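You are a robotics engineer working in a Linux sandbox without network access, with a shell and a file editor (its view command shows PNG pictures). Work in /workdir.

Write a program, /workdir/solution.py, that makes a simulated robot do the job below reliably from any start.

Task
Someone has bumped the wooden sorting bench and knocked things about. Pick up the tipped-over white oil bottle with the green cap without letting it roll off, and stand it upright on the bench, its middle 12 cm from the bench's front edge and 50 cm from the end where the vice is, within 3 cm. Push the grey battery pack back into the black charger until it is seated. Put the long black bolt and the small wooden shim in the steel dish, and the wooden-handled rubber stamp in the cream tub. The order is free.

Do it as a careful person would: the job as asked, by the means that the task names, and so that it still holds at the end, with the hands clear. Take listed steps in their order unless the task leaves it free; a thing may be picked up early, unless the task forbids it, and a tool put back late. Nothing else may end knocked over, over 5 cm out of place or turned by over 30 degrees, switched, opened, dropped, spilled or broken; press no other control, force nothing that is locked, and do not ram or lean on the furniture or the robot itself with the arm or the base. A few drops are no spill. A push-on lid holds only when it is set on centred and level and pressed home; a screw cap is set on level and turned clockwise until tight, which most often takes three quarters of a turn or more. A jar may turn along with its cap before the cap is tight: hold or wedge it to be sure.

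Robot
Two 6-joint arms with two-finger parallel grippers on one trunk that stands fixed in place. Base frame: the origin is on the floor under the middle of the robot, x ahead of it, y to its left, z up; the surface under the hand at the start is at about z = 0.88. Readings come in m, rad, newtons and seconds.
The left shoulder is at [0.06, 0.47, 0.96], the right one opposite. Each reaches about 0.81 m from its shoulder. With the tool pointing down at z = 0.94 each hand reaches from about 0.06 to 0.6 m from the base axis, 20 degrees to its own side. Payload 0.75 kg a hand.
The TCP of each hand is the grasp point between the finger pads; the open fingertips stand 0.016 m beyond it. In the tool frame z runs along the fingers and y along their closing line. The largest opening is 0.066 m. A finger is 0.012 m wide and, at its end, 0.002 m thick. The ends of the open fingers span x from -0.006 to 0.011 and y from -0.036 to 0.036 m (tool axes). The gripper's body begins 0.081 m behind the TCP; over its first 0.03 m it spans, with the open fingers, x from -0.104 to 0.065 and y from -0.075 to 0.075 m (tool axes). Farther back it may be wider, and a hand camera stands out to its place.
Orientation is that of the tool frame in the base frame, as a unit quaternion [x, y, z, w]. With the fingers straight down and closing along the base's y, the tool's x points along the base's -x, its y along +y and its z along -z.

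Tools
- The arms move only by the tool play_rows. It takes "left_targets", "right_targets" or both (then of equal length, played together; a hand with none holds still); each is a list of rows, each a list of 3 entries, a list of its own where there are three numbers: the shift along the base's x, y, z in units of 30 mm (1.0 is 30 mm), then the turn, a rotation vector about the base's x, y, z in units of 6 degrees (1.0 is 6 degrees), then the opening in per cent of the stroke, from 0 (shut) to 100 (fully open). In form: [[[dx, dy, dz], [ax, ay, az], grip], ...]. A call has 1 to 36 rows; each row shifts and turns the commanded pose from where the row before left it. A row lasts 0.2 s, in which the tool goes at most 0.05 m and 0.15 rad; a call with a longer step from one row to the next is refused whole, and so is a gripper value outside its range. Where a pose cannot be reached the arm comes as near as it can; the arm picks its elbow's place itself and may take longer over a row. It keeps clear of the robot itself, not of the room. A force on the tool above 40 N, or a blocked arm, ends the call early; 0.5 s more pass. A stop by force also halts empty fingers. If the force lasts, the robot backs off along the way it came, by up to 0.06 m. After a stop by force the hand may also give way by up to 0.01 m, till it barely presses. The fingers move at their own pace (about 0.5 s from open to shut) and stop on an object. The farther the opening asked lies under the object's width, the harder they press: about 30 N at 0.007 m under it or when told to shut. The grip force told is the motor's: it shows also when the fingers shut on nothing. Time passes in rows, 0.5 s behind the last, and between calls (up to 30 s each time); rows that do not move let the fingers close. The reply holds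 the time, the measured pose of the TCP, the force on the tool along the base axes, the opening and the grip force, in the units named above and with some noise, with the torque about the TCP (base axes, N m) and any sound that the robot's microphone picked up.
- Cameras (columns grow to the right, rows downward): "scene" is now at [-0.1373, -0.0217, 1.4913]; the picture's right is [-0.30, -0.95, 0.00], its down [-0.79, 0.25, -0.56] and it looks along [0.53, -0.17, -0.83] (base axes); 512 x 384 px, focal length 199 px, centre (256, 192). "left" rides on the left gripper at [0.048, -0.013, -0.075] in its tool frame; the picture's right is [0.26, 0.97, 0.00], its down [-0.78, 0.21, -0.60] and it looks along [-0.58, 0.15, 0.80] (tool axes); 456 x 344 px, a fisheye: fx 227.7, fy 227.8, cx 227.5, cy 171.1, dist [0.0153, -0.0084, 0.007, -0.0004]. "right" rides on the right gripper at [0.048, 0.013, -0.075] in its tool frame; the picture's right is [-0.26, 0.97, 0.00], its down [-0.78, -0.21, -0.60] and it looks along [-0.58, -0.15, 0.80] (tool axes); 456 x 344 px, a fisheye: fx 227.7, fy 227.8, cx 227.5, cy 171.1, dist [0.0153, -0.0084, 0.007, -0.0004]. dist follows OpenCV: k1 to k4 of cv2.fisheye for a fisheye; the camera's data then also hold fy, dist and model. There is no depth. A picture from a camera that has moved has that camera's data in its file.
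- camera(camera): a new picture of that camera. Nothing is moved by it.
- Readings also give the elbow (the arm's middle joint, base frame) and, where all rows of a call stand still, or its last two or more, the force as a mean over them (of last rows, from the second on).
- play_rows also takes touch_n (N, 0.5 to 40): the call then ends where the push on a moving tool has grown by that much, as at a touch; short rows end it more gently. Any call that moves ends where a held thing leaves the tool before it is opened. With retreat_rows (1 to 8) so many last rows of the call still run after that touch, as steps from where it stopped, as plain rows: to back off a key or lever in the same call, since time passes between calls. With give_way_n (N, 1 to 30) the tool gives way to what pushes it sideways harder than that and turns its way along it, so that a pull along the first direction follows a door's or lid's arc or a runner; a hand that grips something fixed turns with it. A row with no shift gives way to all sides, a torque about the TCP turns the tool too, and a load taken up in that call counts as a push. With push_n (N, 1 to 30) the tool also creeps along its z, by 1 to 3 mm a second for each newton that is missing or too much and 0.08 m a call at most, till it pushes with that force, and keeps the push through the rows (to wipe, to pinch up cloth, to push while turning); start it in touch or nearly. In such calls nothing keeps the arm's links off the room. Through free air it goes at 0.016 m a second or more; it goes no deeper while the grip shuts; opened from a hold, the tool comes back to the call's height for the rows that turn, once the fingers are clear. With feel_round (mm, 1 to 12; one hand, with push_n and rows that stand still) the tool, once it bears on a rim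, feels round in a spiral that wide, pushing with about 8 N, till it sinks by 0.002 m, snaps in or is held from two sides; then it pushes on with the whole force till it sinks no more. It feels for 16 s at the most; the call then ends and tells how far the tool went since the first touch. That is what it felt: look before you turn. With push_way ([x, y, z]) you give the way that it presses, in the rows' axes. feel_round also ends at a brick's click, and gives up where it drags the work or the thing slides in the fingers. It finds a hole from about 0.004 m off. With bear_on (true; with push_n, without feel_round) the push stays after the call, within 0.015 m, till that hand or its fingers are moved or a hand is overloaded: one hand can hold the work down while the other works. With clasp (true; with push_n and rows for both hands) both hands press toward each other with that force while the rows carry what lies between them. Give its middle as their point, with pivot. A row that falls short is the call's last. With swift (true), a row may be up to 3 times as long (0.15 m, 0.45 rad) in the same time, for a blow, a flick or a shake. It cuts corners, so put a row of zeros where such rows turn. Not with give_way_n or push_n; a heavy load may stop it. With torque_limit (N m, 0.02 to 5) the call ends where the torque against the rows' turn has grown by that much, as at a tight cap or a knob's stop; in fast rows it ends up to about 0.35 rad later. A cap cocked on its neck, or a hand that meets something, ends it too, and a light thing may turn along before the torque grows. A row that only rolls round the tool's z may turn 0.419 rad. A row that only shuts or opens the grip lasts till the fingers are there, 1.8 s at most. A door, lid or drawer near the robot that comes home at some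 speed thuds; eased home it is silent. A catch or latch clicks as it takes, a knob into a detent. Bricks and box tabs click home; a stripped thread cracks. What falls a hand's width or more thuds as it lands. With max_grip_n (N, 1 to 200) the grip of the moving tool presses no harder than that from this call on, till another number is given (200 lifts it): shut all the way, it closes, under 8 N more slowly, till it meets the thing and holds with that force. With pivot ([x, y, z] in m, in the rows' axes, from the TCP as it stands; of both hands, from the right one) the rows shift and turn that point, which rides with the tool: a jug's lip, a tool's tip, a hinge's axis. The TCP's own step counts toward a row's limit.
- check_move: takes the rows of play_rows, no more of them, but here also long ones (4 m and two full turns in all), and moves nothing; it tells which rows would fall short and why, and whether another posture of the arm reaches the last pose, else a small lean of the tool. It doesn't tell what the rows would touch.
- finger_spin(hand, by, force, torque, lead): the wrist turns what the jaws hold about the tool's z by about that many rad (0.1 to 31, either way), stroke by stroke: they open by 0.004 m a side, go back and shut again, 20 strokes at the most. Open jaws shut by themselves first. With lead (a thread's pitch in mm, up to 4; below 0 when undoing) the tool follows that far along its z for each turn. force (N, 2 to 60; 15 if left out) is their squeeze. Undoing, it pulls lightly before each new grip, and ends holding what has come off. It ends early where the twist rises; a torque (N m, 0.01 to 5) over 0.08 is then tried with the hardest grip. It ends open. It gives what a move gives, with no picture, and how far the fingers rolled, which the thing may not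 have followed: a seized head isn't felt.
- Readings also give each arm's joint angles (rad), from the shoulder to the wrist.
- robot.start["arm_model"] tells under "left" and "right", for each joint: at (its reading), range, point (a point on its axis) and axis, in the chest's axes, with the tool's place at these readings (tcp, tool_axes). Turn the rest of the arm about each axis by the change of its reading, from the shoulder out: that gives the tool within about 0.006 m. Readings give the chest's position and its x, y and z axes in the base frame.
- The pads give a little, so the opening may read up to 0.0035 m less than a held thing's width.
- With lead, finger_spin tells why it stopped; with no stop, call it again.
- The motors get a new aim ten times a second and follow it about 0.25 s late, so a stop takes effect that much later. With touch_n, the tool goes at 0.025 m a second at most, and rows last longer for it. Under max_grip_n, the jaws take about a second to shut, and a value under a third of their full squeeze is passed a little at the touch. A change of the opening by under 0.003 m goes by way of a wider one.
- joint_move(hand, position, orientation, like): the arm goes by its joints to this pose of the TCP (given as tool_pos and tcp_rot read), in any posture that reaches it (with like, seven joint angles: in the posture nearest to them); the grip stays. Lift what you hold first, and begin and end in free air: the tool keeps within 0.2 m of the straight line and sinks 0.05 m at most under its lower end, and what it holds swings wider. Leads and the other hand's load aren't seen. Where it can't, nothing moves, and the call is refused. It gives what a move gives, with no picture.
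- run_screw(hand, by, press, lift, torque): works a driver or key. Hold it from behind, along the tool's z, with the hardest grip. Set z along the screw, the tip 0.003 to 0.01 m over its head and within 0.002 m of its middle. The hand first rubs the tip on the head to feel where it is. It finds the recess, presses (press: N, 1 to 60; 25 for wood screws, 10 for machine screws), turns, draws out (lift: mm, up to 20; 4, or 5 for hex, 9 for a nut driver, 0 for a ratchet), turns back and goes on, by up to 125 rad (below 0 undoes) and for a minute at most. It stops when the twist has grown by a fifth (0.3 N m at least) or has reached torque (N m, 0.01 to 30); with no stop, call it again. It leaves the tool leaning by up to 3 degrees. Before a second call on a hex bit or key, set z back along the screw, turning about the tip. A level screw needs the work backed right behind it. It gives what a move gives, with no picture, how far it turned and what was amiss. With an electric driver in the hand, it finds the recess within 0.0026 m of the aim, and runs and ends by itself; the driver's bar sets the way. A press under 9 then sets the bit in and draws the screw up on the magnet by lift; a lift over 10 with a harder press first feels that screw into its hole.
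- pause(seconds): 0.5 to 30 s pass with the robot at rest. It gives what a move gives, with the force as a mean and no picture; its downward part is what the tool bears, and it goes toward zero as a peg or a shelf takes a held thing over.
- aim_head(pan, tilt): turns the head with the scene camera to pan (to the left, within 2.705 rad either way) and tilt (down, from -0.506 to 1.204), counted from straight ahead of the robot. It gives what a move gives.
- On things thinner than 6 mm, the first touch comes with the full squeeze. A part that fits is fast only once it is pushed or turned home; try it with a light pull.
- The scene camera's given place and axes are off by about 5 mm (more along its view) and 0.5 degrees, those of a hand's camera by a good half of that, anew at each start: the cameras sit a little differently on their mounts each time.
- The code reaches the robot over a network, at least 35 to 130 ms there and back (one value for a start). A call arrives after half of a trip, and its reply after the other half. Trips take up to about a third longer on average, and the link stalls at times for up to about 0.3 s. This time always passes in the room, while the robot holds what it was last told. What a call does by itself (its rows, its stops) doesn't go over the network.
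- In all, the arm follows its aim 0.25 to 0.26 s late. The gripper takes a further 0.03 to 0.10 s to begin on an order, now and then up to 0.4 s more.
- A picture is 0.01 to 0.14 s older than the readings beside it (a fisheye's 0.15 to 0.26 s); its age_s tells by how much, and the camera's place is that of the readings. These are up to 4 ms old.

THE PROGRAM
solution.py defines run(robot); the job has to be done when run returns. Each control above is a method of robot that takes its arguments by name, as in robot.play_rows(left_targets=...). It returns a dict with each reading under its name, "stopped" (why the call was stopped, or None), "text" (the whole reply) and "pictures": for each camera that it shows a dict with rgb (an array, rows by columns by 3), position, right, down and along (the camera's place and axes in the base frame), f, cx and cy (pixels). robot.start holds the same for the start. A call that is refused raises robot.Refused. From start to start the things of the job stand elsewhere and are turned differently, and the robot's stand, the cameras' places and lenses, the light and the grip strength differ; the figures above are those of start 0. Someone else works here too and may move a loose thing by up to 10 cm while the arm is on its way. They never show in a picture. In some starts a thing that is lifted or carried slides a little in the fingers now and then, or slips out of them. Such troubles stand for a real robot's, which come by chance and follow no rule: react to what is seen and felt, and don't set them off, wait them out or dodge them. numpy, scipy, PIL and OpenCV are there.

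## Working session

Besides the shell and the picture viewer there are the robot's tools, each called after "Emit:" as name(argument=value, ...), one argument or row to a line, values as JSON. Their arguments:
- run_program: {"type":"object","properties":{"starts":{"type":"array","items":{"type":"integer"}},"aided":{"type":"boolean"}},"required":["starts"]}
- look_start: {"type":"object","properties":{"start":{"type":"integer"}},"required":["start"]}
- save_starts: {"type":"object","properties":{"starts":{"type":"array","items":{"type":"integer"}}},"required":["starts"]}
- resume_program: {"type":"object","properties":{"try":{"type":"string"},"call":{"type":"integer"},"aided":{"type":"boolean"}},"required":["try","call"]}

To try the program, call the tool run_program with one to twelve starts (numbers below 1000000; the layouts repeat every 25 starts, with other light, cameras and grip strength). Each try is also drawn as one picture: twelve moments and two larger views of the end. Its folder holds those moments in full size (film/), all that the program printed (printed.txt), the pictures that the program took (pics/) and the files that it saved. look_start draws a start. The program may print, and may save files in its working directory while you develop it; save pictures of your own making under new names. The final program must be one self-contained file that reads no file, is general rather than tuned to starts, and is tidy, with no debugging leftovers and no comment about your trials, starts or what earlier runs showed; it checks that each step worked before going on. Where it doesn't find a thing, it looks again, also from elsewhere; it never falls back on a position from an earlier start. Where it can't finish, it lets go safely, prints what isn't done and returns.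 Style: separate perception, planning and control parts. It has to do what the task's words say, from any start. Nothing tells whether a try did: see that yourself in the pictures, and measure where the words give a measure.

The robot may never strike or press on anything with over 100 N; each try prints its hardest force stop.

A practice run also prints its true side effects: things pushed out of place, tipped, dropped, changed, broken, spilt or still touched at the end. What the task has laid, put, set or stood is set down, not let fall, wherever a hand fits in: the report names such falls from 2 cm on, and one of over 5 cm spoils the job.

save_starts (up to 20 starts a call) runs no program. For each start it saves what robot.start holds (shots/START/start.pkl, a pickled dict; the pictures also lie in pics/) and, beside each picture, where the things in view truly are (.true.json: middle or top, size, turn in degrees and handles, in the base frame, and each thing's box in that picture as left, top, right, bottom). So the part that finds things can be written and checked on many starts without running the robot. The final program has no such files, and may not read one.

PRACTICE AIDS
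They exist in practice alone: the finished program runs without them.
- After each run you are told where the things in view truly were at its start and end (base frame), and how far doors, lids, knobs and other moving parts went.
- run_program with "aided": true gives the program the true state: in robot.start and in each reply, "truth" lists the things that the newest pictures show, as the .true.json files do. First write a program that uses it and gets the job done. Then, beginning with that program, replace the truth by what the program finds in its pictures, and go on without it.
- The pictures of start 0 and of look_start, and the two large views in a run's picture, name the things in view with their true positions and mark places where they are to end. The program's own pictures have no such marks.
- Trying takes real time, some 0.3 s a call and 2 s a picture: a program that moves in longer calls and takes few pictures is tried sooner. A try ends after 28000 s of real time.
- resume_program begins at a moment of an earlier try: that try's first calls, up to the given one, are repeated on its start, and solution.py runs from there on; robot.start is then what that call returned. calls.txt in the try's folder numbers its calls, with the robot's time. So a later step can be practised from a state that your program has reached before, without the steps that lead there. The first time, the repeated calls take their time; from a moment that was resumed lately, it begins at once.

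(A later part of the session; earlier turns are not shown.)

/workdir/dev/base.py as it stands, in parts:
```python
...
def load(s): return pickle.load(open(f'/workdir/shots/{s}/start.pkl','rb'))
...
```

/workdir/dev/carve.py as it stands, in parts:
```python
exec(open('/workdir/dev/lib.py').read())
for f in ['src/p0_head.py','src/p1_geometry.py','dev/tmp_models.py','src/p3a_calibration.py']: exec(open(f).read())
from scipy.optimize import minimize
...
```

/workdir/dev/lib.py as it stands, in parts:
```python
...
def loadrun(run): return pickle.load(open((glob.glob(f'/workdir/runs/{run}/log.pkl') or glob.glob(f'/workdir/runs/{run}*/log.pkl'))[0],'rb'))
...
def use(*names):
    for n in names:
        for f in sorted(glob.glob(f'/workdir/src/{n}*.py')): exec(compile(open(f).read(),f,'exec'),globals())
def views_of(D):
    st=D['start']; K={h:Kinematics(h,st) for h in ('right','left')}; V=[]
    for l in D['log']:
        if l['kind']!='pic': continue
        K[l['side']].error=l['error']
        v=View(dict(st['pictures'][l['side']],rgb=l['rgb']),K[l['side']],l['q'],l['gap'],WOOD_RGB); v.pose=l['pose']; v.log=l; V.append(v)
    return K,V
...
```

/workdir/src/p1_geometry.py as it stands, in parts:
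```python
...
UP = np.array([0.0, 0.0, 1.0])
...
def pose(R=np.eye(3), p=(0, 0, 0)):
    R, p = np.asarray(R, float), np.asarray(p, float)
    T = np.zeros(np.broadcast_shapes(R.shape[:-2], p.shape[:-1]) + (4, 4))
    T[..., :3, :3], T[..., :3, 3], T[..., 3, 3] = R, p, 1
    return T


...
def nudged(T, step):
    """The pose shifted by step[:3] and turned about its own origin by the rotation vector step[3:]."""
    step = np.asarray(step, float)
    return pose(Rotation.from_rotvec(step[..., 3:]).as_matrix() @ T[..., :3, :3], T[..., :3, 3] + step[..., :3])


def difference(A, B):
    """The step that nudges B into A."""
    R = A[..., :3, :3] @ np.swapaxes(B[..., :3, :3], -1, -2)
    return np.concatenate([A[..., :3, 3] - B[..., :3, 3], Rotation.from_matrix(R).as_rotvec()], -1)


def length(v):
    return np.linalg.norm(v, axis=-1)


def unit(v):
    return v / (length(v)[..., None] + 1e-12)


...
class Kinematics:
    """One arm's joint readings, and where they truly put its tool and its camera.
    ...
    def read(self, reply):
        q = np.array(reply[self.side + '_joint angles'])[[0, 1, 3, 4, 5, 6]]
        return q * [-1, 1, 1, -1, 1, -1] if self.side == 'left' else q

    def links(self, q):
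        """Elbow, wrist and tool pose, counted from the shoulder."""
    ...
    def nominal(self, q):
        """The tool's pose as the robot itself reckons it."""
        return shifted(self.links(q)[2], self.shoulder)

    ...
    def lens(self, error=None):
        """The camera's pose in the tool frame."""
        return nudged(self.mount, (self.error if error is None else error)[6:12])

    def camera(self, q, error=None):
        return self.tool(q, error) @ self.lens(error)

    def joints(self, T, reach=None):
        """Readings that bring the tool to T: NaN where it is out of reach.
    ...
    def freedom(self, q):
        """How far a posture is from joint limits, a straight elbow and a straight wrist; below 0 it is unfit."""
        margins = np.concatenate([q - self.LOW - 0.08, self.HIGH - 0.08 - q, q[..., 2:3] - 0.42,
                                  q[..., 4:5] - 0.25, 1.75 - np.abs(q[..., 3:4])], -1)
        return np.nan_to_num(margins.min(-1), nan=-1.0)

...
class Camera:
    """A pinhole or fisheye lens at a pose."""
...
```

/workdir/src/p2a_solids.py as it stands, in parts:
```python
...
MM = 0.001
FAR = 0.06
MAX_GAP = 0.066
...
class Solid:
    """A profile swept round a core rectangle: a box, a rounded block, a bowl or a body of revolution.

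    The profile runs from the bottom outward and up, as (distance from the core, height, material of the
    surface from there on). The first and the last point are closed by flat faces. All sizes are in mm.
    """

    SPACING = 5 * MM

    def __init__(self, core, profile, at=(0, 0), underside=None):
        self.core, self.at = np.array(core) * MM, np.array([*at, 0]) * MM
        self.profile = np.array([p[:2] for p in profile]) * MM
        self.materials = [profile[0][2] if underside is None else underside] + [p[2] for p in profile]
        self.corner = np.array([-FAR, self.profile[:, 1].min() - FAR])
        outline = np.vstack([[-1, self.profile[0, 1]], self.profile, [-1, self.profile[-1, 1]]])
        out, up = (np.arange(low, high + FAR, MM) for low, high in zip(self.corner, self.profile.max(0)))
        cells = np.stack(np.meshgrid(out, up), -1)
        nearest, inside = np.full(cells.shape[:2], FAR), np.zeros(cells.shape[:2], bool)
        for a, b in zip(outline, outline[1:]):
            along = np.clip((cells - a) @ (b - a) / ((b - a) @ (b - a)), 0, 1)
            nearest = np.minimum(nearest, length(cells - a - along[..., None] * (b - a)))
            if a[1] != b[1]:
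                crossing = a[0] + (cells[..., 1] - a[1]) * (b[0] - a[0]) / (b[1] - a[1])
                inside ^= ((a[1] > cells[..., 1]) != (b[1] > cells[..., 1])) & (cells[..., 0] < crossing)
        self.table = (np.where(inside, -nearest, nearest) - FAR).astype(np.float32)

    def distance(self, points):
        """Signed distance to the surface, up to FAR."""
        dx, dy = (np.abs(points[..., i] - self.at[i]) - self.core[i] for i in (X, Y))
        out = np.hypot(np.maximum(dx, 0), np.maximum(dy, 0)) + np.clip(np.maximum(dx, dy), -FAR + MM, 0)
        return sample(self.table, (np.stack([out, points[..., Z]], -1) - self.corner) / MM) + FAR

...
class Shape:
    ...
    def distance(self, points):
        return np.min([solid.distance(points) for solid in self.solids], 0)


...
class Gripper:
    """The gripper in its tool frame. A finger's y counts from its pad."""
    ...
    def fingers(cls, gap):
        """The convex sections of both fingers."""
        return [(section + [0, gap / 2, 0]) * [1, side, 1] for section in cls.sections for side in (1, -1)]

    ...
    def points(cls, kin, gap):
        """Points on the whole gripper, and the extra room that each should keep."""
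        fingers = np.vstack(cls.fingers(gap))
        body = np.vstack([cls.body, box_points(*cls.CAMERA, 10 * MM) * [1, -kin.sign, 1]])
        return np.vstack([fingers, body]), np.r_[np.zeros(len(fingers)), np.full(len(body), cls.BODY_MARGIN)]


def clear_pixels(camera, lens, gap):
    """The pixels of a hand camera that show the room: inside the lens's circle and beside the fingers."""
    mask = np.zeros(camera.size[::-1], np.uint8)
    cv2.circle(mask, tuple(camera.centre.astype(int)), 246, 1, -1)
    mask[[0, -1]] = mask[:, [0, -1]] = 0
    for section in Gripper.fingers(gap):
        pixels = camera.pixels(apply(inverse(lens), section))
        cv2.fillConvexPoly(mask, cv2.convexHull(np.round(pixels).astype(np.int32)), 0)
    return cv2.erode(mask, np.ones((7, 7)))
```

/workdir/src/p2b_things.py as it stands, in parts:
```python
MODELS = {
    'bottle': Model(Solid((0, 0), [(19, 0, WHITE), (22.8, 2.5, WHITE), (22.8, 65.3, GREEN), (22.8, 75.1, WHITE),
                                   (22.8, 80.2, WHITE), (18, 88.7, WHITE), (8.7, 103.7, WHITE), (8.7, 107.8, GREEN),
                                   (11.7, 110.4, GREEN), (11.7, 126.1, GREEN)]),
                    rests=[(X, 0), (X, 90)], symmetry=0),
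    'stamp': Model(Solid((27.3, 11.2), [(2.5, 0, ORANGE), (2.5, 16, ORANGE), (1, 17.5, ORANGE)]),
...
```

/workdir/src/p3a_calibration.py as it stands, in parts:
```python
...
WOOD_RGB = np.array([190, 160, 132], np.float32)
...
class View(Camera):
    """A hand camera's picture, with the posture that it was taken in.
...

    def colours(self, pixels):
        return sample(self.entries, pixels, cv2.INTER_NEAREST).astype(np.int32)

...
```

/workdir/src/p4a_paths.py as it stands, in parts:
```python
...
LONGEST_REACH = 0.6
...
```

```bash
cd /workdir; cat src/p4a_paths.py src/p5_control.py; for f in ex9 ex5 log lib t_search truthpose build; do echo "#### $f"; cat dev/$f.py; done
```

```text
# ======================================================================================
# Planning
# ======================================================================================

LONGEST_REACH = 0.6


class World:
    """The bench and where its things were last seen."""

    def __init__(self, bench):
        self.bench = bench
        self.poses = {}

    def bodies(self, without=()):
        return [(shape, self.bench) for shape in FITTINGS] + \
               [(MODELS[name], place) for name, place in self.poses.items() if name not in without]

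    def middle(self, name):
        return apply(self.poses[name], MODELS[name].middle)

    def distance(self, points, without=(), within=0.035):
        """From each point to the nearest body; FAR where that is not within the given range."""
        flat = np.ascontiguousarray(points.reshape(-1, 3).T, np.float32)
        nearest = np.full(flat.shape[1], FAR, np.float32)
        for shape, place in self.bodies(without):
            middle, half = apply(place, shape.middle), np.abs(place[:3, :3]) @ shape.half + within
            near = np.flatnonzero(flat[Z] < middle[Z] + half[Z])
            for axis in (Y, X):
                near = near[np.abs(flat[axis, near] - middle[axis]) < half[axis]]
            if len(near):
                nearest[near] = np.minimum(nearest[near], shape.distance(apply(inverse(place), flat[:, near].T)))
        return nearest.reshape(points.shape[:-1])

    def room(self, kin, q, gap, load=None, without=(), floor=0.0):
        """The least free space round the arm in each posture.

        load is a carried thing's points in the tool frame. The bench counts as lying floor higher than it does
        for the fingers and the load, and at its true height for the rest.
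        """
        q = np.atleast_2d(q)
        if len(q) > 200:
            return np.concatenate([self.room(kin, part, gap, load, without, floor)
                                   for part in np.array_split(q, len(q) // 200 + 1)])
        points, extra = Gripper.points(kin, gap)
        if load is not None:
            points, extra = np.vstack([points, load]), np.r_[extra, np.zeros(len(load))]
        points = apply(kin.tool(q), points)
        above = points[..., Z] - BENCH_Z - np.where(extra > 0, max(floor, 0), floor)
        hand = (np.minimum(self.distance(points, without), above) - extra).min(1)
        centres, radii = kin.spine(q)
        return np.minimum(hand, (self.distance(centres, without, FAR) - radii).min(1))


def raised(kin, q, heights):
    """The postures with the tool lifted by the given heights, and drawn in as far as the reach demands."""
    return kin.joints(shifted(kin.tool(q), np.asarray(heights)[..., None] * UP), LONGEST_REACH)


def route(world, kin, start, end, gap, load=None, without=(), floor=0.0, margin=0.02):
    """A path that rises, crosses just high enough to keep the margin, and sinks; and its least free space."""
    count = int(np.clip(np.abs(end - start).max() / 0.06, 3, 24))
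    line, heights = np.linspace(start, end, count), np.r_[np.arange(0, 0.1, 0.0125), np.arange(0.1, 0.27, 0.025)]
    need, best = np.zeros(count), np.full(count, -1.0)
    for height in heights:
        tight = np.flatnonzero(best < margin)
        if len(tight):
            q = raised(kin, line[tight], height)
            room = np.where(kin.freedom(q) > -0.08, world.room(kin, np.nan_to_num(q), gap, load, without, floor), -1)
            better = room > best[tight] + 0.001
            need[tight[better]], best[tight[better]] = height, room[better]
    need = np.maximum(need, np.maximum(np.r_[need[1:], 0], np.r_[0, need[:-1]]))
    need = np.minimum(np.maximum.accumulate(need), np.maximum.accumulate(need[::-1])[::-1])
    path = np.vstack([raised(kin, start, np.linspace(0, need[0], 5)[1:-1]), raised(kin, line, need),
                      raised(kin, end, np.linspace(need[-1], 0, 5)[1:-1]), end])
    if np.isnan(path).any() or kin.freedom(path).min() < min(-0.08, kin.freedom(start)):
        return line, -1.0
    return path, world.room(kin, path[3:-4], gap, load, without, floor).min()


def seen_share(world, kin, lens, q, points, gap, without):
    """For each posture and point, whether the hand's camera would show it."""
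    eyes = kin.camera(q)
    shown = sample(clear_pixels(lens, kin.lens(), gap), lens.pixels(apply(inverse(eyes), points))) > 0
    ways = unit(eyes[:, None, :3, 3] - points)
    sight = points[:, None] + ways[:, :, None] * np.arange(0.01, 0.14, 0.012)[:, None]
    return shown & (world.distance(sight, without, 0.0).min(-1) > 0)


def lookouts(world, arm, name, count, floor, rng):
    """Postures from which the hand's camera sees a thing well, each from another side."""
    kin, middle = arm.kin, world.middle(name)
    points = apply(world.poses[name], thinned(MODELS[name].hull, 0.025))
    nearest = 0.11 + 1.1 * length(MODELS[name].half[:2] if name in ('dish', 'charger') else MODELS[name].half / 2)
    heading, tilt, roll, ahead, far = rng.uniform([-1.3, -0.4, -0.5, 0.15, nearest], [1.3, 0.9, 0.5, 0.45, 0.3], (2500, 5)).T
    R = attitude(kin.bearing(middle) + heading, tilt, roll)
    sight = far[:, None] * unit(np.c_[-ahead, 0.15 * ahead * kin.sign, np.ones(len(far))])
    q = kin.joints(pose(R, middle - (R @ (kin.lens()[:3, 3] + sight)[..., None])[..., 0]))
    q = q[kin.freedom(q) > 0.03]
    q = q[kin.tool(q)[:, Z, 3] > BENCH_Z + floor + 0.03][:300]
    q = q[world.room(kin, q, MAX_GAP, floor=floor - 0.02) > 0.02] if len(q) else q
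    if not len(q):
        return []
    eyes = kin.camera(q)[:, :3, 3] - middle
    value = seen_share(world, kin, arm.lens, q, points, MAX_GAP, [name]).mean(1) ** 2 / length(eyes)
    value = value * np.minimum(1, unit(eyes)[:, Z] / 0.7)
    chosen = [arm.q]
    for _ in range(count):
        best = np.argmax(value * np.exp(-0.1 * np.abs(q - chosen[-1]).max(1)))
        chosen.append(q[best])
        value = value * (1 - 0.9 * np.exp(-(length(unit(eyes) - unit(eyes[best])) / 0.5) ** 2))
    return chosen[1:]


def survey_postures(world, arm, count, rng):
    """Postures high over one arm's half of the bench that show it and its edges, and that calibrate the arm."""
    kin, bench = arm.kin, world.bench
    first, last = (-0.62, -0.05) if kin.side == 'left' else (-0.95, -0.35)
    spots = apply(bench, rng.uniform([-0.02, first, 0.18], [0.28, last, 0.25], (1500, 3)))
    heading, tilt, roll = rng.uniform([-1.3, -0.6, -0.25], [1.3, 0.6, 0.25], (len(spots), 3)).T
    q = kin.joints(pose(attitude(kin.bearing(spots) + heading, tilt, roll), spots))
    q = q[kin.freedom(q) > 0.08][:400]
    q = q[world.room(kin, q, MAX_GAP, floor=0.12) > 0.025]
    eyes = kin.camera(q)
    clear = clear_pixels(arm.lens, kin.lens(), MAX_GAP)

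    def quality(x, y, z=0.0):
        local = apply(inverse(eyes), apply(bench, np.stack(np.broadcast_arrays(x, y, z), -1)))
        far = length(local)
        return sample(clear, arm.lens.pixels(local)) * np.minimum(1, (0.3 / far) ** 2) * (far < 0.55)

    inside = apply(inverse(bench), eyes[:, :3, 3])
    along, across = np.arange(first, min(last, -0.24), 0.04), np.arange(0.2, 0.44, 0.03)
    top = quality(*grid(np.arange(0.02, 0.48, 0.04), np.arange(first - 0.06, min(last + 0.1, -0.12), 0.04)), 0.02)
    front = np.minimum(quality(-0.03, along), quality(0.06, along)) * (inside[:, [X]] > 0.07)
    end = np.minimum(quality(across, -0.04), quality(across, 0.05)) * (inside[:, [Y]] < -0.04)
    seen = np.c_[top, front, end]
    worth = np.concatenate([np.full(part.shape[1], share / part.shape[1])
                            for part, share in ((top, 1.0), (front, 0.15), (end, 0.15))])
    slopes = np.stack([difference(kin.camera(q, kin.error + 1e-3 * e), eyes) for e in np.diag(kin.ERROR_SPREAD)], -1)
    slopes = slopes / 1e-3 / Calibration.PLAY[:, None]
    gains = np.swapaxes(slopes, 1, 2) @ slopes
    known, novel, chosen = np.eye(18), np.ones(len(q)), []
    for _ in range(count):
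        learnt = np.linalg.slogdet(known + gains)[1] - np.linalg.slogdet(known)[1]
        best = np.argmax((seen @ worth + 0.02 * learnt) * novel)
        chosen.append(q[best])
        worth, known = worth * (1 - 0.45 * seen[best]), known + gains[best]
        novel[length(inside - inside[best]) < 0.05] *= 0.5
    return sorted(chosen, key=lambda posture: -kin.sign * posture[0])
# ======================================================================================
# Control
# ======================================================================================


class Setback(Exception):
    """A step cannot go on as planned; the message tells what was seen or felt."""


class Arm:
    """Moves one arm along paths of joint readings, works its fingers and takes its pictures.

    Friction leaves each joint a dead band round its aim, and weight shifts that band. The arm keeps an estimate
    of the aim, leads each joint by half the band in the way that it is to turn, and corrects from the readings.
    """

    ROW_SHIFT, ROW_TURN, ROWS_PER_CALL = 0.03, np.radians(6), 36
    SAG = np.array([0, 1.1, 1.1, 0, 0, 0])

    def __init__(self, robot, side):
        self.robot, self.side = robot, side
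        self.kin = Kinematics(side, robot.start)
        self.lens = Camera(robot.start['pictures'][side], np.eye(4))
        self.wood_rgb = WOOD_RGB
        self.opening = MAX_GAP
        self.correction = np.zeros(6)
        self._note(robot.start)
        self.aim = self.q.copy()

    def _note(self, reply):
        self.reply = reply
        self.q = self.kin.read(reply)
        self.gap = reply[self.side + '_finger_gap']

    @property
    def tool(self):
        return nudged(self.kin.tool(self.q), self.correction)

    def _band(self, q):
        """Half the width of each joint's dead band."""
        elbow, wrist, tool = self.kin.links(q)
        hand = (wrist + tool[:3, 3])[:2] / 2
        return np.radians([0.12, 0.07 + 2.6 * length(hand), 1.2 * length(hand - elbow[:2]), 0.12, 0.14, 0.2])

    def play(self, steps, **options):
        """Play steps of the commanded pose; returns why the robot stopped, or None."""
        grip = float(np.clip(100 * self.opening / MAX_GAP, 0, 100))
        rows = [[(s[:3] / self.ROW_SHIFT).tolist(), (s[3:] / self.ROW_TURN).tolist(), grip] for s in steps]
        for i in range(0, len(rows), self.ROWS_PER_CALL):
            self._note(self.robot.play_rows(**{self.side + '_targets': rows[i:i + self.ROWS_PER_CALL]}, **options))
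            if self.reply['stopped']:
                break
        return self.reply['stopped']

    def _timed(self, path, pace):
        """The path cut into rows that start and end gently and go at most pace each."""
        places = self.kin.nominal(path)
        steps = difference(places[1:], places[:-1])
        cost = np.max([length(steps[:, :3]), 0.3 * length(steps[:, 3:]), 0.4 * np.abs(np.diff(path[:, 2]))], 0)
        way = np.r_[0, np.cumsum(cost + 1e-9)]
        count = int(way[-1] / pace) + 1
        speed = np.minimum(np.minimum(np.arange(count + 2), np.arange(count + 2)[::-1]) + 1, 2) if count > 2 \
            else np.ones(count)
        marks = np.r_[0, np.cumsum(speed)] / speed.sum() * way[-1]
        return np.stack([np.interp(marks, way, joint) for joint in path.T], -1)

    def follow(self, path, pace=0.03, contact=False, **options):
        """Go along a path of joint readings. With contact the arm is expected to be held up on the way."""
        before = self.q
        path = self._timed(np.vstack([before, path]), pace)
        lead = np.clip((self.aim - before) / self._band(before) + self.SAG, -1, 1)
        aims = [self.aim]
        for a, b in zip(path, path[1:]):
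            lead = np.clip(lead + (b - a) / 0.001, -1, 1)
            goal = b + (lead - self.SAG) * self._band(b)
            step = difference(self.kin.nominal(goal), self.kin.nominal(aims[-1]))
            parts = int(max(length(step[:3]) / 0.045, length(step[3:]) / 0.135)) + 1
            aims += list(np.linspace(aims[-1], goal, parts + 1)[1:])
        places = self.kin.nominal(np.array(aims + aims[-1:]))
        stopped = self.play(difference(places[1:], places[:-1]), **options)
        self.aim, band = aims[-1], self._band(self.q)
        if stopped:
            self.aim = self.q.copy()
        elif not contact:
            went = (np.abs(lead) > 0.99) & ((np.abs(self.q - before) > 0.003) | (np.ptp(path, axis=0) > 0.03))
            middle = self.q - self.SAG * band
            self.aim = np.where(went, middle + lead * band, np.clip(self.aim, middle - band, middle + band))
        return stopped

    def glide(self, goal, pace=0.012, **options):
        """Bring the tool to a pose along a straight line."""
        step = difference(goal, self.tool)
        line = nudged(self.kin.tool(self.q), np.linspace(0, 1, 9)[1:, None] * step)
        path = self.kin.joints(line, LONGEST_REACH)
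        if self.kin.freedom(path).min() < min(-0.08, self.kin.freedom(self.q)):
            raise Setback('the arm cannot reach there')
        stopped = self.follow(path, pace, **options)
        if stopped:
            raise Setback('the arm stopped: ' + stopped)

    def settle(self, goal, point=Gripper.PAD, tolerance=0.8 * MM, tries=5):
        """Close in on a nearby pose, minding a point of the tool most; returns how far that point is off.

        The shoulder sticks hardest, so the other joints do it wherever that leans the tool only a little.
        """
        offset, weights = pose(p=point), np.array([1 / 0.3 / MM] * 3 + [1 / 0.01] * 3)
        for attempt in range(tries + 1):
            miss = difference(goal @ offset, self.tool @ offset)
            if attempt == tries or length(miss[:3]) < tolerance and length(miss[3:]) < 0.025:
                return length(miss[:3])
            here = self.kin.tool(self.q) @ offset
            slope = difference(self.kin.tool(self.q + 1e-5 * np.eye(6)) @ offset, here).T / 1e-5
            step = np.linalg.lstsq(slope * weights[:, None] * [1, 0, 1, 1, 1, 1], miss * weights, rcond=1e-6)[0]
            if length(miss[3:] - slope[3:] @ step) > 0.02:
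                step = np.linalg.solve(slope, miss)
            stopped = self.follow([self.q + step], 0.012)
            if stopped:
                raise Setback('the arm stopped: ' + stopped)

    def set_opening(self, opening, **options):
        self.opening = opening
        self.play(np.zeros((1, 6)), **options)

    def picture(self):
        picture = self.robot.camera(camera=self.side)['pictures'][self.side]
        view = View(picture, self.kin, self.q, max(self.gap, 0), self.wood_rgb)
        self.wood_rgb = 0.7 * self.wood_rgb + 0.3 * view.wood_rgb
        return view
#### ex9
def run(robot):
    import pickle
    out=[]; rng=np.random.default_rng(int(robot.start['right_tool_pos'][0]*1e4))
    for h in ('right','left'):
        a=Arm(robot,h); k=a.kin; s=k.sign; n=0
        T=k.nominal(a.q); r=robot.joint_move(hand=h,position=(T[:3,3]+[0,0,.01]).tolist(),orientation=Rotation.from_matrix(T[:3,:3]).as_quat().tolist(),like=robot.start[h+'_joint angles'])
        if h=='right': print(r['text'][:400])
        a._note(r); aim=k.joints(shifted(T,UP*.01)); out.append((h,0,aim,np.zeros(6),a.q,None))
        def go(g,pace):
            nonlocal aim
            path=a._timed(np.linspace(a.q,g,20),pace); lead=np.sign(g-a.q); aims=[aim]
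            for b in path[1:]:
                band=np.radians([.2,.4+1.5*length(k.nominal(b)[:2,3]-k.shoulder[:2]),.6,.15,.25,.3]); goal=b+(lead-[0,1,.7,0,0,0])*band
                step=difference(k.nominal(goal),k.nominal(aims[-1])); parts=int(max(length(step[:3])/.045,length(step[3:])/.135))+1
                aims+=list(np.linspace(aims[-1],goal,parts+1)[1:])
            edge=aims[-1]; aims+=[edge,edge,edge-lead*band]; P=k.nominal(np.array(aims)); q0=a.q
            st=a.play(difference(P[1:],P[:-1])); aim=aims[-1] if not st else a.q
            out.append((h,1,edge,g-q0,a.q,st))
        while n<9:
            p=np.array([rng.uniform(.28,.6),s*rng.uniform(-.12,.4),1.02]); p[1]=min(p[1],.1); T=pose(attitude(k.bearing(p)+rng.uniform(-1.2,1.2),rng.uniform(0,.75)),p)
            g=k.joints(T)
            if k.freedom(g)<.1 or k.freedom(k.joints(shifted(T,UP*.04)))<0: continue
            n+=1; go(k.joints(shifted(T,UP*.04)),.03); go(g,.012)
            for i in range(4):
                while True:
                    d=rng.choice([-1,1],6)*rng.uniform(.004,.02,6); 
                    if abs(k.nominal(a.q+d)[2,3]-1.02)<.015: break
                go(a.q+d,.012)
            go(k.joints(shifted(T,UP*.04)),.012)
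        go(k.joints(pose(attitude(s*.9,0),[.2,.66*s,1.16])),.03)
    pickle.dump(out,open('log.pkl','wb'))
#### ex5
def run(robot):
    import json
    rng=np.random.default_rng(int(abs(robot.start['right_joint angles'][1])*1e4)+1)
    A={h:Arm(robot,h) for h in ('right','left')}
    TT={t['name']:t for t in robot.start['truth']}; hist=[]
    cam0=robot.camera
    class Rb:
        def __getattr__(s,k): return getattr(robot,k)
        def camera(s,**k):
            r=cam0(**k); hist.append(r['truth']); TT.update({t['name']:t for t in r['truth']}); return r
    for a in A.values(): a.robot=Rb()
    park={h:a.kin.joints(pose(attitude(a.kin.sign*.9,0),[.2,.66*a.kin.sign,1.16])) for h,a in A.items()}
    for h,a in A.items(): a.follow(np.linspace(a.q,park[h],20),.04)
    robot.aim_head(pan=-0.05,tilt=0.8)
    scene=Rb().camera(camera='scene')['pictures']['scene']; rb=rough_bench(scene); W=World(rb)
    def go(a,q,floor):
        path,room=route(W,a.kin,a.q,q,MAX_GAP,floor=floor)
        if room<0.01: print('tight',a.side,room)
        if room>0: a.follow(path,.04)
        return room>0
    V=[]
    for h,n in (('left',9),('right',11)):
        a=A[h]
        for q in survey_postures(W,a,n,rng):
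            if go(a,q,.12): V.append(a.picture())
        go(a,park[h],.12)
    C=Calibration(a.kin for a in A.values()); tied=C.solve(V); b=measure_bench(V,rb); nS=len(V)
    t=TT['side bench top']['top']; print('tied',tied,'bench',None if b is None else (difference(b,pose(p=[t[0]-.308,t[1]+.87,.88]))*1e3).round(1))
    W.bench=b; W.poses=true_poses(TT,b)
    for h,names in (('right',['bottle','stamp','charger','shim','bolt','battery']),('left',['tub','dish','battery'])):
        a=A[h]
        for n in names:
            W.poses=true_poses(TT,b)
            for q in lookouts(W,a,n,2 if (h,n)!=('left','battery') else 1,0.06,rng):
                if go(a,q,.07): v=a.picture(); LOG[-1]['n']=C.register(v); LOG[-1]['of']=n
        go(a,park[h],.12)
    dump(robot,scene=scene,bench=b,rough=rb,nS=nS,hist=hist,TT=TT)
#### log
import pickle as _pickle, time as _time
LOG=[]; VIEWS=[]
def _wrap():
    f0=Arm.follow; p0=Arm.picture
    def follow(self,path,*a,**k):
        b=dict(kind='follow',side=self.side,q0=self.q.copy(),aim0=self.aim.copy(),path=np.atleast_2d(path).copy(),k=k)
        r=f0(self,path,*a,**k); b.update(q=self.q.copy(),aim=self.aim.copy(),reply={k:v for k,v in self.reply.items() if k not in('pictures','text','arm_model')}); LOG.append(b); return r
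    def picture(self):
        v=p0(self); VIEWS.append(v); LOG.append(dict(kind='pic',side=self.side,q=v.q.copy(),gap=v.gap,rgb=v.rgb,t=self.reply['t'])); return v
    Arm.follow=follow; Arm.picture=picture
_wrap()
def dump(robot,**extra):
    for l,v in zip([l for l in LOG if l['kind']=='pic'],VIEWS): l['pose']=v.pose; l['error']=v.kin.error
    _pickle.dump(dict(start=robot.start,log=LOG,**extra),open('log.pkl','wb'))
#### lib
import sys,pickle,time,glob,os
os.chdir('/workdir')
import numpy as np, cv2
np.set_printoptions(precision=2,suppress=True,linewidth=220)
def loadrun(run): return pickle.load(open((glob.glob(f'/workdir/runs/{run}/log.pkl') or glob.glob(f'/workdir/runs/{run}*/log.pkl'))[0],'rb'))
def sheet(ims,path,cols=4,s=1.0,labels=None):
    ims=[cv2.resize(np.ascontiguousarray(im[...,::-1]),None,fx=s,fy=s,interpolation=cv2.INTER_CUBIC if s>1 else cv2.INTER_AREA) for im in ims]
    for i,im in enumerate(ims): cv2.putText(im,str(labels[i] if labels else i),(3,14),0,.5,(0,0,255),1)
    while len(ims)%cols: ims.append(ims[0]*0)
    cv2.imwrite(path,np.vstack([np.hstack(ims[i:i+cols]) for i in range(0,len(ims),cols)]))
def use(*names):
    for n in names:
        for f in sorted(glob.glob(f'/workdir/src/{n}*.py')): exec(compile(open(f).read(),f,'exec'),globals())
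def views_of(D):
    st=D['start']; K={h:Kinematics(h,st) for h in ('right','left')}; V=[]
    for l in D['log']:
        if l['kind']!='pic': continue
        K[l['side']].error=l['error']
        v=View(dict(st['pictures'][l['side']],rgb=l['rgb']),K[l['side']],l['q'],l['gap'],WOOD_RGB); v.pose=l['pose']; v.log=l; V.append(v)
    return K,V
def wire(im,v,T,s,col=(0,255,0),k=1):
    lo,hi=s.middle-s.half,s.middle+s.half; C=np.c_[tuple(grid(*zip(lo,hi)))]
    for a in range(8):
        for b in range(a):
            if bin(a^b).count('1')==1:
                P=apply(T,np.linspace(C[a],C[b],30)); P=P[v.local(P)[:,2]>0.02]
                if len(P)>1: cv2.polylines(im,[((v.project(P)+.5)*k).astype(np.int32)],False,col,1,cv2.LINE_AA)

def crop(v,model,T,others=(),size=300,draw=True,pad=1.15):
    c=apply(T,model.middle); r=length(model.half)/length(c-v.position)*v.focal[0]*pad; k=size/2/r; u=v.project(c)
    M=np.array([[k,0,size/2-k*u[0]],[0,k,size/2-k*u[1]]]); im=cv2.warpAffine(np.clip(255*(v.levelled/255)**.7,0,255).astype(np.uint8),M,(size,size),flags=cv2.INTER_CUBIC)
    if draw:
        o=Outline.of(model,T,v,list(others))
        for p,m in zip(v.project(o.points)@M[:,:2].T+M[:,2],o.materials): cv2.circle(im,tuple((p*16).astype(int)),14,(255,0,0) if m[1]==OTHER else (255,255,0),-1,cv2.LINE_AA,4)
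    return im
#### t_search
exec(open('/workdir/dev/lib.py').read()); use('p0','p1','p2','p3','p4a'); exec(open('dev/truthpose.py').read())
FIT=pickle.load(open('tmp/colours.pkl','rb'))[1]
for run in sys.argv[1:]:
    run='007_start'+run; D=loadrun(run); K,V=views_of(D); V=V[:D['nS']]; t=time.time()
    S=Search(V,D['bench'],(0,-.95),(.48,-.15)); W=World(D['bench']); out=[]; t1=time.time()-t
    for n in ('dish','tub','charger','bottle','stamp','battery','shim','bolt'):
        m=MODELS[n]; free=lambda T: (W.distance(apply(T,m.points))<0.004).mean()<0.25
        seeds=S.seeds(m,8,free); R=[fitted(m,[s],V,W.bodies()) for s in seeds[:8 if n=="bolt" else 1]]; R=[r for r in R if r[1] is not None]
        sc,T=identified(m,seeds,V,W.bodies()); W.poses[n]=T
        wrong=max([r[0] for r in R if length(r[1][:3,3]-T[:3,3])>.08]+[0])
        out.append('%s#%d %.2f/%.2f %.0f'%(n[:4],np.argmax([r[0] for r in R]),sc,wrong,m.apart(T,FIT[run][n])*1e3))
    print(run[9:],' | '.join(out),'t %.1f %.1f'%(t1,time.time()-t),flush=True)
#### truthpose
NAMES={'bottle':'silicone oil bottle','stamp':'rubber stamp','shim':'wooden shim','bolt':'roller bolt','battery':'spare battery pack','charger':'battery charger','tub':'empty plastic tub','dish':'steel parts dish'}
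def true_poses(T,bench=None):
    """poses from a truth dict, moved into the measured bench frame"""
    b=T['side bench top']['top']; M=np.eye(4) if bench is None else bench@inverse(pose(p=[b[0]-.308,b[1]+.87,.88])); out={}
    for n,k in NAMES.items():
        if k not in T: continue
        t=T[k]; yaw=np.radians(t['yaw']); R=turn(Z,yaw)
        if n=='bottle' and t['tilt']>45:
            a=unit(np.array(T['lid']['centre'])-t['centre']) if 'lid' in T else np.array([0,-1.,0]); R=turn(Z,np.arctan2(a[0],-a[1]))@turn(X,np.pi/2)
        if n=='bolt': R=turn(Z,np.radians(-98))@turn(X,np.radians(93))
        if n=='charger' and t['tilt']>45: R=R@turn(Y,np.pi/2)
        out[n]=M@pose(R,t['centre']-R@MODELS[n].middle)
    return out
#### build
import sys
out=sys.argv[1]; open(out,'w').write('\n\n'.join(open(f).read() for f in sys.argv[2:]))
```

View /workdir/start0/pics/000_scene.png

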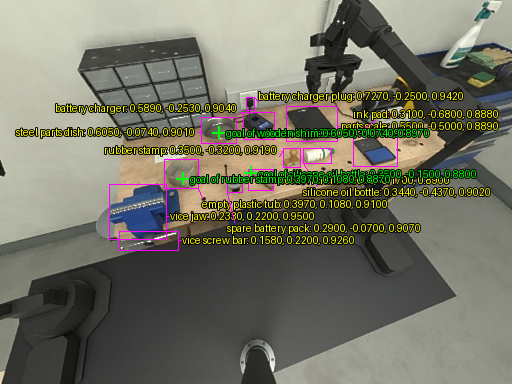

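```bash
cd /workdir; python3 - <<'E'
import json,glob
for s in (0,4,10):
    d=json.load(open(glob.glob(f'shots/{s}/**/*scene*.true.json',recursive=True)[0]))
    d=d if isinstance(d,list) else d.get('truth',d)
    for t in d:
        if s==0 or any(k in t['name'] for k in ('batt','charg')): print(s,{k:v for k,v in t.items() if k!='box'})
E
ls runs; cat runs/007_start4/printed.txt | head -30
```

```text
003_start0
004_start1
004_start3
004_start5
004_start7
005_start1
006_start1
007_start0
007_start1
007_start10
007_start11
007_start2
007_start3
007_start4
007_start5
007_start6
007_start7
007_start8
007_start9
008_start0
008_start1
008_start2
009_start0
009_start2
010_start2
011_start0
011_start2
011_start5
011_start7
tied 1.0 bench [ 3.6 -4.6  0.   0.   0.  -4.1]Traceback (most recent call last):
  File "<stdin>", line 6, in <module>
AttributeError: 'str' object has no attribute 'items'
```

```bash
cd /workdir; python3 - <<'E'
import json,glob
for s in (0,4,10):
    d=json.load(open(glob.glob(f'shots/{s}/**/*scene*.true.json',recursive=True)[0]))
    if s==0: print(type(d), list(d.keys()) if isinstance(d,dict) else '')
    L=d if isinstance(d,list) else [v for v in d.values() if isinstance(v,list)][0]
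    for t in L:
        if s==0 or any(k in t['name'] for k in ('batt','charg')): print(s,{k:v for k,v in t.items() if k!='box'})
E
python3 - <<'E'
import pickle
s=pickle.load(open('/workdir/shots/0/start.pkl','rb')); print([k for k in s]); print(s['text'][:1500])
E
```

```text
<class 'dict'> ['time_s', 'things']
0 {'name': 'battery charger', 'centre': [0.589, -0.253, 0.904], 'size': [0.08, 0.125, 0.048], 'yaw': -64.0, 'tilt': 0, 'foot_top_z': [0.88, 0.928]}
0 {'name': 'roller bolt', 'centre': [0.382, -0.055, 0.884], 'size': [0.013, 0.013, 0.06], 'yaw': -90.0, 'tilt': 86, 'foot_top_z': [0.874, 0.895]}
0 {'name': 'steel parts dish', 'centre': [0.605, -0.074, 0.901], 'size': [0.15, 0.146, 0.042], 'yaw': 6.0, 'tilt': 0, 'foot_top_z': [0.88, 0.922]}
0 {'name': 'wooden shim', 'centre': [0.3, -0.17, 0.89], 'size': [0.118, 0.012, 0.02], 'yaw': 29.0, 'tilt': 0, 'foot_top_z': [0.88, 0.9]}
0 {'name': 'silicone oil bottle', 'centre': [0.344, -0.437, 0.902], 'size': [0.046, 0.046, 0.123], 'yaw': 2.0, 'tilt': 91, 'foot_top_z': [0.874, 0.931]}
0 {'name': 'side bench top', 'top': [0.538, -0.52, 0.88], 'size': [1.248, 0.608], 'yaw': -90.0}
0 {'name': 'rubber stamp', 'centre': [0.35, -0.32, 0.919], 'size': [0.062, 0.032, 0.078], 'yaw': -90.0, 'tilt': 0, 'foot_top_z': [0.88, 0.958], 'handles': [[0.35, -0.32, 0.941]]}
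0 {'name': 'empty plastic tub', 'centre': [0.397, 0.108, 0.91], 'size': [0.085, 0.095, 0.06], 'yaw': 145.0, 'tilt': 0, 'foot_top_z': [0.88, 0.94]}
0 {'name': 'lid', 'centre': [0.344, -0.494, 0.902], 'size': [0.024, 0.024, 0.016], 'yaw': 2.0, 'tilt': 91, 'foot_top_z': [0.887, 0.916]}
0 {'name': 'vice jaw', 'centre': [0.233, 0.22, 0.95], 'moves': 'slides', 'axis': [-1.0, 0.0, 0.0], 'now': -0.0, 'shut_open': [0.0, 0.08]}
0 {'name': 'parts scale', 'centre': [0.55, -0.5, 0.889], 'size': [0.17, 0.22, 0.018], 'yaw': -90.0, 'tilt': 0, 'foot_top_z': [0.88, 0.898]}
0 {'name': 'vice screw bar', 'centre': [0.158, 0.22, 0.926], 'handles': [[0.156, 0.22, 0.926]], 'moves': 'turns', 'axis': [-1.0, 0.0, 0.0], 'pivot': [0.174, 0.22, 0.926], 'now': -0.0, 'shut_open': [0.0, 200.0]}
0 {'name': 'spare battery pack', 'centre': [0.29, -0.07, 0.907], 'size': [0.05, 0.045, 0.054], 'yaw': -90.0, 'tilt': 0, 'foot_top_z': [0.88, 0.933]}
0 {'name': 'ink pad', 'centre': [0.31, -0.68, 0.888], 'size': [0.11, 0.144, 0.016], 'yaw': -90.0, 'tilt': 0, 'foot_top_z': [0.88, 0.896]}
0 {'name': 'battery charger plug', 'centre': [0.727, -0.25, 0.942], 'size': [0.036, 0.04, 0.043], 'yaw': -90.0, 'tilt': 90, 'foot_top_z': [0.922, 0.962]}
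4 {'name': 'battery charger', 'centre': [0.67, -0.393, 0.92], 'size': [0.08, 0.125, 0.048], 'yaw': 67.0, 'tilt': 90, 'foot_top_z': [0.88, 0.96]}
4 {'name': 'spare battery pack', 'centre': [0.29, -0.07, 0.907], 'size': [0.05, 0.045, 0.054], 'yaw': -90.0, 'tilt': 0, 'foot_top_z': [0.88, 0.933]}
4 {'name': 'battery charger cord', 'centre': [0.659, -0.282, 0.916], 'corners': [[0.717, -0.247, 0.898], [0.717, -0.247, 0.898], [0.615, -0.35, 0.924], [0.62, -0.354, 0.92]], 'top_z': 0.945}
10 {'name': 'battery charger', 'centre': [0.688, -0.333, 0.92], 'size': [0.08, 0.125, 0.048], 'yaw': 63.0, 'tilt': 90, 'foot_top_z': [0.88, 0.96]}
10 {'name': 'spare battery pack', 'centre': [0.34, -0.02, 0.907], 'size': [0.05, 0.045, 0.054], 'yaw': -90.0, 'tilt': 0, 'foot_top_z': [0.88, 0.933]}
['stopped', 'text', 't', 'left_tool_pos', 'left_tcp_rot', 'left_wrist_force', 'left_torque', 'left_finger_gap', 'left_finger_force', 'left_joint angles', 'left_elbow', 'right_tool_pos', 'right_tcp_rot', 'right_wrist_force', 'right_torque', 'right_finger_gap', 'right_finger_force', 'right_joint angles', 'right_elbow', 'chest position', 'chest axes', 'head pan, tilt', 'pictures', 'arm_model']
t: 0.0
left_tool_pos: [0.3004, 0.4701, 1.158]
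left_tcp_rot: [0.002, 1.0, 0.0, -0.004]
left_wrist_force: [-0.4, -0.1, 0.5]
left_torque: [-0.04, 0.0, 0.0]
left_finger_gap: 0.0662
left_finger_force: 0.1
left_joint angles: [-0.002, -0.337, 0.0, 1.585, 0.0, 1.901, -0.003]
left_elbow: [0.0144, 0.469, 1.2619]
right_tool_pos: [0.351, -0.381, 1.1533]
right_tcp_rot: [0.0, 1.0, -0.003, -0.004]
right_wrist_force: [0.4, -0.4, -0.6]
right_torque: [0.02, -0.04, -0.02]
right_finger_gap: 0.0662
right_finger_force: 0.1
right_joint angles: [0.298, -0.131, 0.0, 1.405, -0.002, 1.88, 0.297]
right_elbow: [0.0792, -0.4652, 1.2666]
chest position: [-0.0001, 0.0002, 0.96]
chest axes: [[1.0, -0.0002, 0.0], [0.0002, 1.0, 0.0], [0.0, 0.0, 1.0]]
head pan, tilt: [-0.302, 0.979]
```

```bash
cd /workdir; cp -r src tmp/src_old1; python3 - <<'E'
import re
def sub(f,a,b):
    s=open(f).read(); assert s.count(a)==1,(f,a,s.count(a)); open(f,'w').write(s.replace(a,b))
f='src/p2a_solids.py'
sub(f,'''    surface from there on). The first and the last point are closed by flat faces. All sizes are in mm.
''','''    surface from there on). The first and the last point are closed by flat faces. All sizes are in mm.
    Distances leave out a bowl's floor, so that they tell the room between its walls.
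''')
sub(f,'''        out, up = (np.arange(low, high + FAR, MM)''','''        if self.profile[-1, 1] < self.profile[:, 1].max():
            outline[[0, -1]] = self.profile[[0, -1]] - [0, 1]
        out, up = (np.arange(low, high + FAR, MM)''')
sub(f,'''def clear_pixels(camera, lens, gap):
    """The pixels of a hand camera that show the room: inside the lens's circle and beside the fingers."""''','''def clear_pixels(camera, lens, gap, load=None):
    """The pixels of a hand camera that show the room: inside the lens's circle, beside the fingers and their load."""''')
sub(f,'''    for section in Gripper.fingers(gap):''','''    for section in Gripper.fingers(gap) + ([] if load is None else [load]):''')
f='src/p3a_calibration.py'
sub(f,'''    def colours(self, pixels):''','''    def hide(self, load):
        """Leave out the pixels that show a carried thing, given as points in the tool frame."""
        self.clear = clear_pixels(self, self.kin.lens(), self.gap, load)
        self.wood = self.wood & self.clear

    def colours(self, pixels):''')
E
cat > src/p5_control.py <<'E'
# ======================================================================================
# Control
# ======================================================================================


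class Setback(Exception):
    """A step cannot go on as planned; the message tells what was seen or felt."""


class Arm:
    """Moves one arm along paths of joint readings, works its fingers and takes its pictures.

    Friction leaves each joint a dead band round its aim, and weight shifts that band. The arm leads each joint by
    half the band in the way that it is to turn, takes the lead back on arrival and learns the rest from the readings.
    """

    ROW_SHIFT, ROW_TURN, ROWS_PER_CALL = 0.03, np.radians(6), 36

    def __init__(self, robot, side):
        self.robot, self.side = robot, side
        self.kin = Kinematics(side, robot.start)
        self.lens = Camera(robot.start['pictures'][side], np.eye(4))
        self.wood_rgb = WOOD_RGB
        self.opening, self.held = MAX_GAP, None
        self.correction = np.zeros(6)
        self._note(robot.start)
        self.aim, self.aim_known = self.q.copy(), np.ones(6, bool)

    def _note(self, reply):
        self.reply = reply
        self.q = self.kin.read(reply)
        self.gap = max(reply[self.side + '_finger_gap'], 0.0)

    @property
    def tool(self):
        """Where the tool is, by the readings and the latest picture."""
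        return nudged(self.kin.tool(self.q), self.correction)

    @property
    def load(self):
        return self.held and self.held.points

    def posture(self, goal):
        return self.kin.joints(nudged(goal, -self.correction), LONGEST_REACH)

    def _aim_for(self, q, lead):
        """The aim that leaves the joints at q; lead is 1 for one that turns up, -1 down and 0 for one at rest."""
        elbow, wrist, tool = self.kin.links(q)
        out, forearm, lever = length((wrist + tool[:3, 3])[:2] / 2), unit(wrist - elbow), np.cross(UP, tool[:3, Z])
        sag = [0, 3.19 * out - 0.12, 0.37, 0.51 * lever @ forearm, 0.31 * lever @ unit(np.cross(forearm, tool[:3, Z])), 0]
        return q + np.radians(lead * [0.14, 0.32 + 1.6 * out, 0.49, 0.13, 0.21, 0.24] - sag)

    def play(self, steps, **options):
        """Play steps of the commanded pose; returns why the robot stopped, or None."""
        grip = float(np.clip(100 * self.opening / MAX_GAP, 0, 100))
        rows = [[(s[:3] / self.ROW_SHIFT).tolist(), (s[3:] / self.ROW_TURN).tolist(), grip] for s in steps]
        for i in range(0, len(rows), self.ROWS_PER_CALL):
            self._note(self.robot.play_rows(**{self.side + '_targets': rows[i:i + self.ROWS_PER_CALL]}, **options))
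            if self.reply['stopped']:
                break
        if self.reply['stopped'] or options:
            self.aim, self.aim_known = self.q.copy(), np.zeros(6, bool)
        return self.reply['stopped']

    def _timed(self, path, pace):
        """The path cut into rows that start and end gently and go at most pace each."""
        places = self.kin.nominal(path)
        steps = difference(places[1:], places[:-1])
        cost = np.max([length(steps[:, :3]), 0.3 * length(steps[:, 3:]), 0.4 * np.abs(np.diff(path[:, 2]))], 0)
        way = np.r_[0, np.cumsum(cost + 1e-9)]
        count = int(way[-1] / pace) + 1
        speed = np.r_[1, np.full(count, 2), 1] if count > 1 else np.ones(1)
        marks = np.r_[0, np.cumsum(speed)] / speed.sum() * way[-1]
        return np.stack([np.interp(marks, way, joint) for joint in path.T], -1)

    def follow(self, path, pace=0.012, contact=False):
        """Go along a path of joint readings. With contact the arm is expected to be held up on the way."""
        path = self._timed(np.vstack([self.q, path]), pace)
        lead, aims = np.zeros(6), [self.aim]
        for a, b in zip(path, path[1:]):
            lead = np.clip(lead + (b - a) / 0.001, -1, 1)
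            aim = self._aim_for(b, lead)
            step = difference(self.kin.nominal(aim), self.kin.nominal(aims[-1]))
            parts = int(max(length(step[:3]) / 0.045, length(step[3:]) / 0.135)) + 1
            aims += list(np.linspace(aims[-1], aim, parts + 1)[1:])
        self.aim = self._aim_for(path[-1], np.zeros(6))
        places = self.kin.nominal(np.array(aims + aims[-1:] * 2 + [self.aim]))
        stopped = self.play(difference(places[1:], places[:-1]))
        if stopped:
            raise Setback('the arm stopped: ' + stopped)
        if not contact:
            miss, driven = self.q - path[-1], np.abs(lead) > 0.99
            trust = np.where(self.aim_known & (np.abs(miss) < 0.015), 0.5, 1.0)
            self.aim = self.aim + miss * trust * driven
            self.aim_known |= driven & (np.ptp(path, axis=0) > 0.03)

    def step_to(self, goal, point=Gripper.PAD, contact=False):
        """One small move to a pose, minding a point of the tool most.

        The shoulder sticks hardest, so the other joints do it wherever that leans the tool only a little.
        """
        offset, weights = pose(p=point), np.array([1 / 0.3 / MM] * 3 + [1 / 0.01] * 3)
        miss = difference(goal @ offset, self.tool @ offset)
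        here = self.kin.tool(self.q) @ offset
        slope = difference(self.kin.tool(self.q + 1e-5 * np.eye(6)) @ offset, here).T / 1e-5
        step = np.linalg.lstsq(slope * weights[:, None] * [1, 0, 1, 1, 1, 1], miss * weights, rcond=1e-6)[0]
        goal_q = self.q + step if length(miss[3:] - slope[3:] @ step) < 0.02 else self.posture(goal)
        if not self.kin.freedom(goal_q) > -0.08:
            raise Setback('the arm cannot reach there')
        self.follow([goal_q], contact=contact)

    def settle(self, goal, point=Gripper.PAD, tolerance=1.0 * MM, tries=4):
        """Close in on a nearby pose until a point of the tool is within the tolerance."""
        for _ in range(tries):
            miss = difference(goal @ pose(p=point), self.tool @ pose(p=point))
            if length(miss[:3]) < tolerance and length(miss[3:]) < 0.025:
                return
            self.step_to(goal, point)

    def set_opening(self, opening):
        opening = min(opening, MAX_GAP)
        if abs(opening - self.opening) > MM:
            self.opening = opening
            self.play(np.zeros((1, 6)))

    def picture(self):
        picture = self.robot.camera(camera=self.side)['pictures'][self.side]
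        view = View(picture, self.kin, self.q, self.gap, self.wood_rgb)
        self.wood_rgb = 0.7 * self.wood_rgb + 0.3 * view.wood_rgb
        return view
E
python3 - <<'E'
exec(open('/workdir/dev/lib.py').read()); use('p0','p1','p2','p3','p4a')
D=loadrun('007_start0'); K,V=views_of(D); k=K['right']
print(len(Gripper.points(k,.05)[0]), {n:len(m.points) for n,m in MODELS.items()})
print(MODELS['dish'].distance(np.array([[0,0,.004],[.055,0,.004],[.059,0,.002],[.065,0,.02],[.08,0,.002]])))
E
```

```text
1631 {'bottle': 870, 'stamp': 559, 'shim': 326, 'bolt': 81, 'battery': 535, 'charger': 1910, 'tub': 1810, 'dish': 1683}
[ 0.06  0.   -0.    0.    0.02]
```

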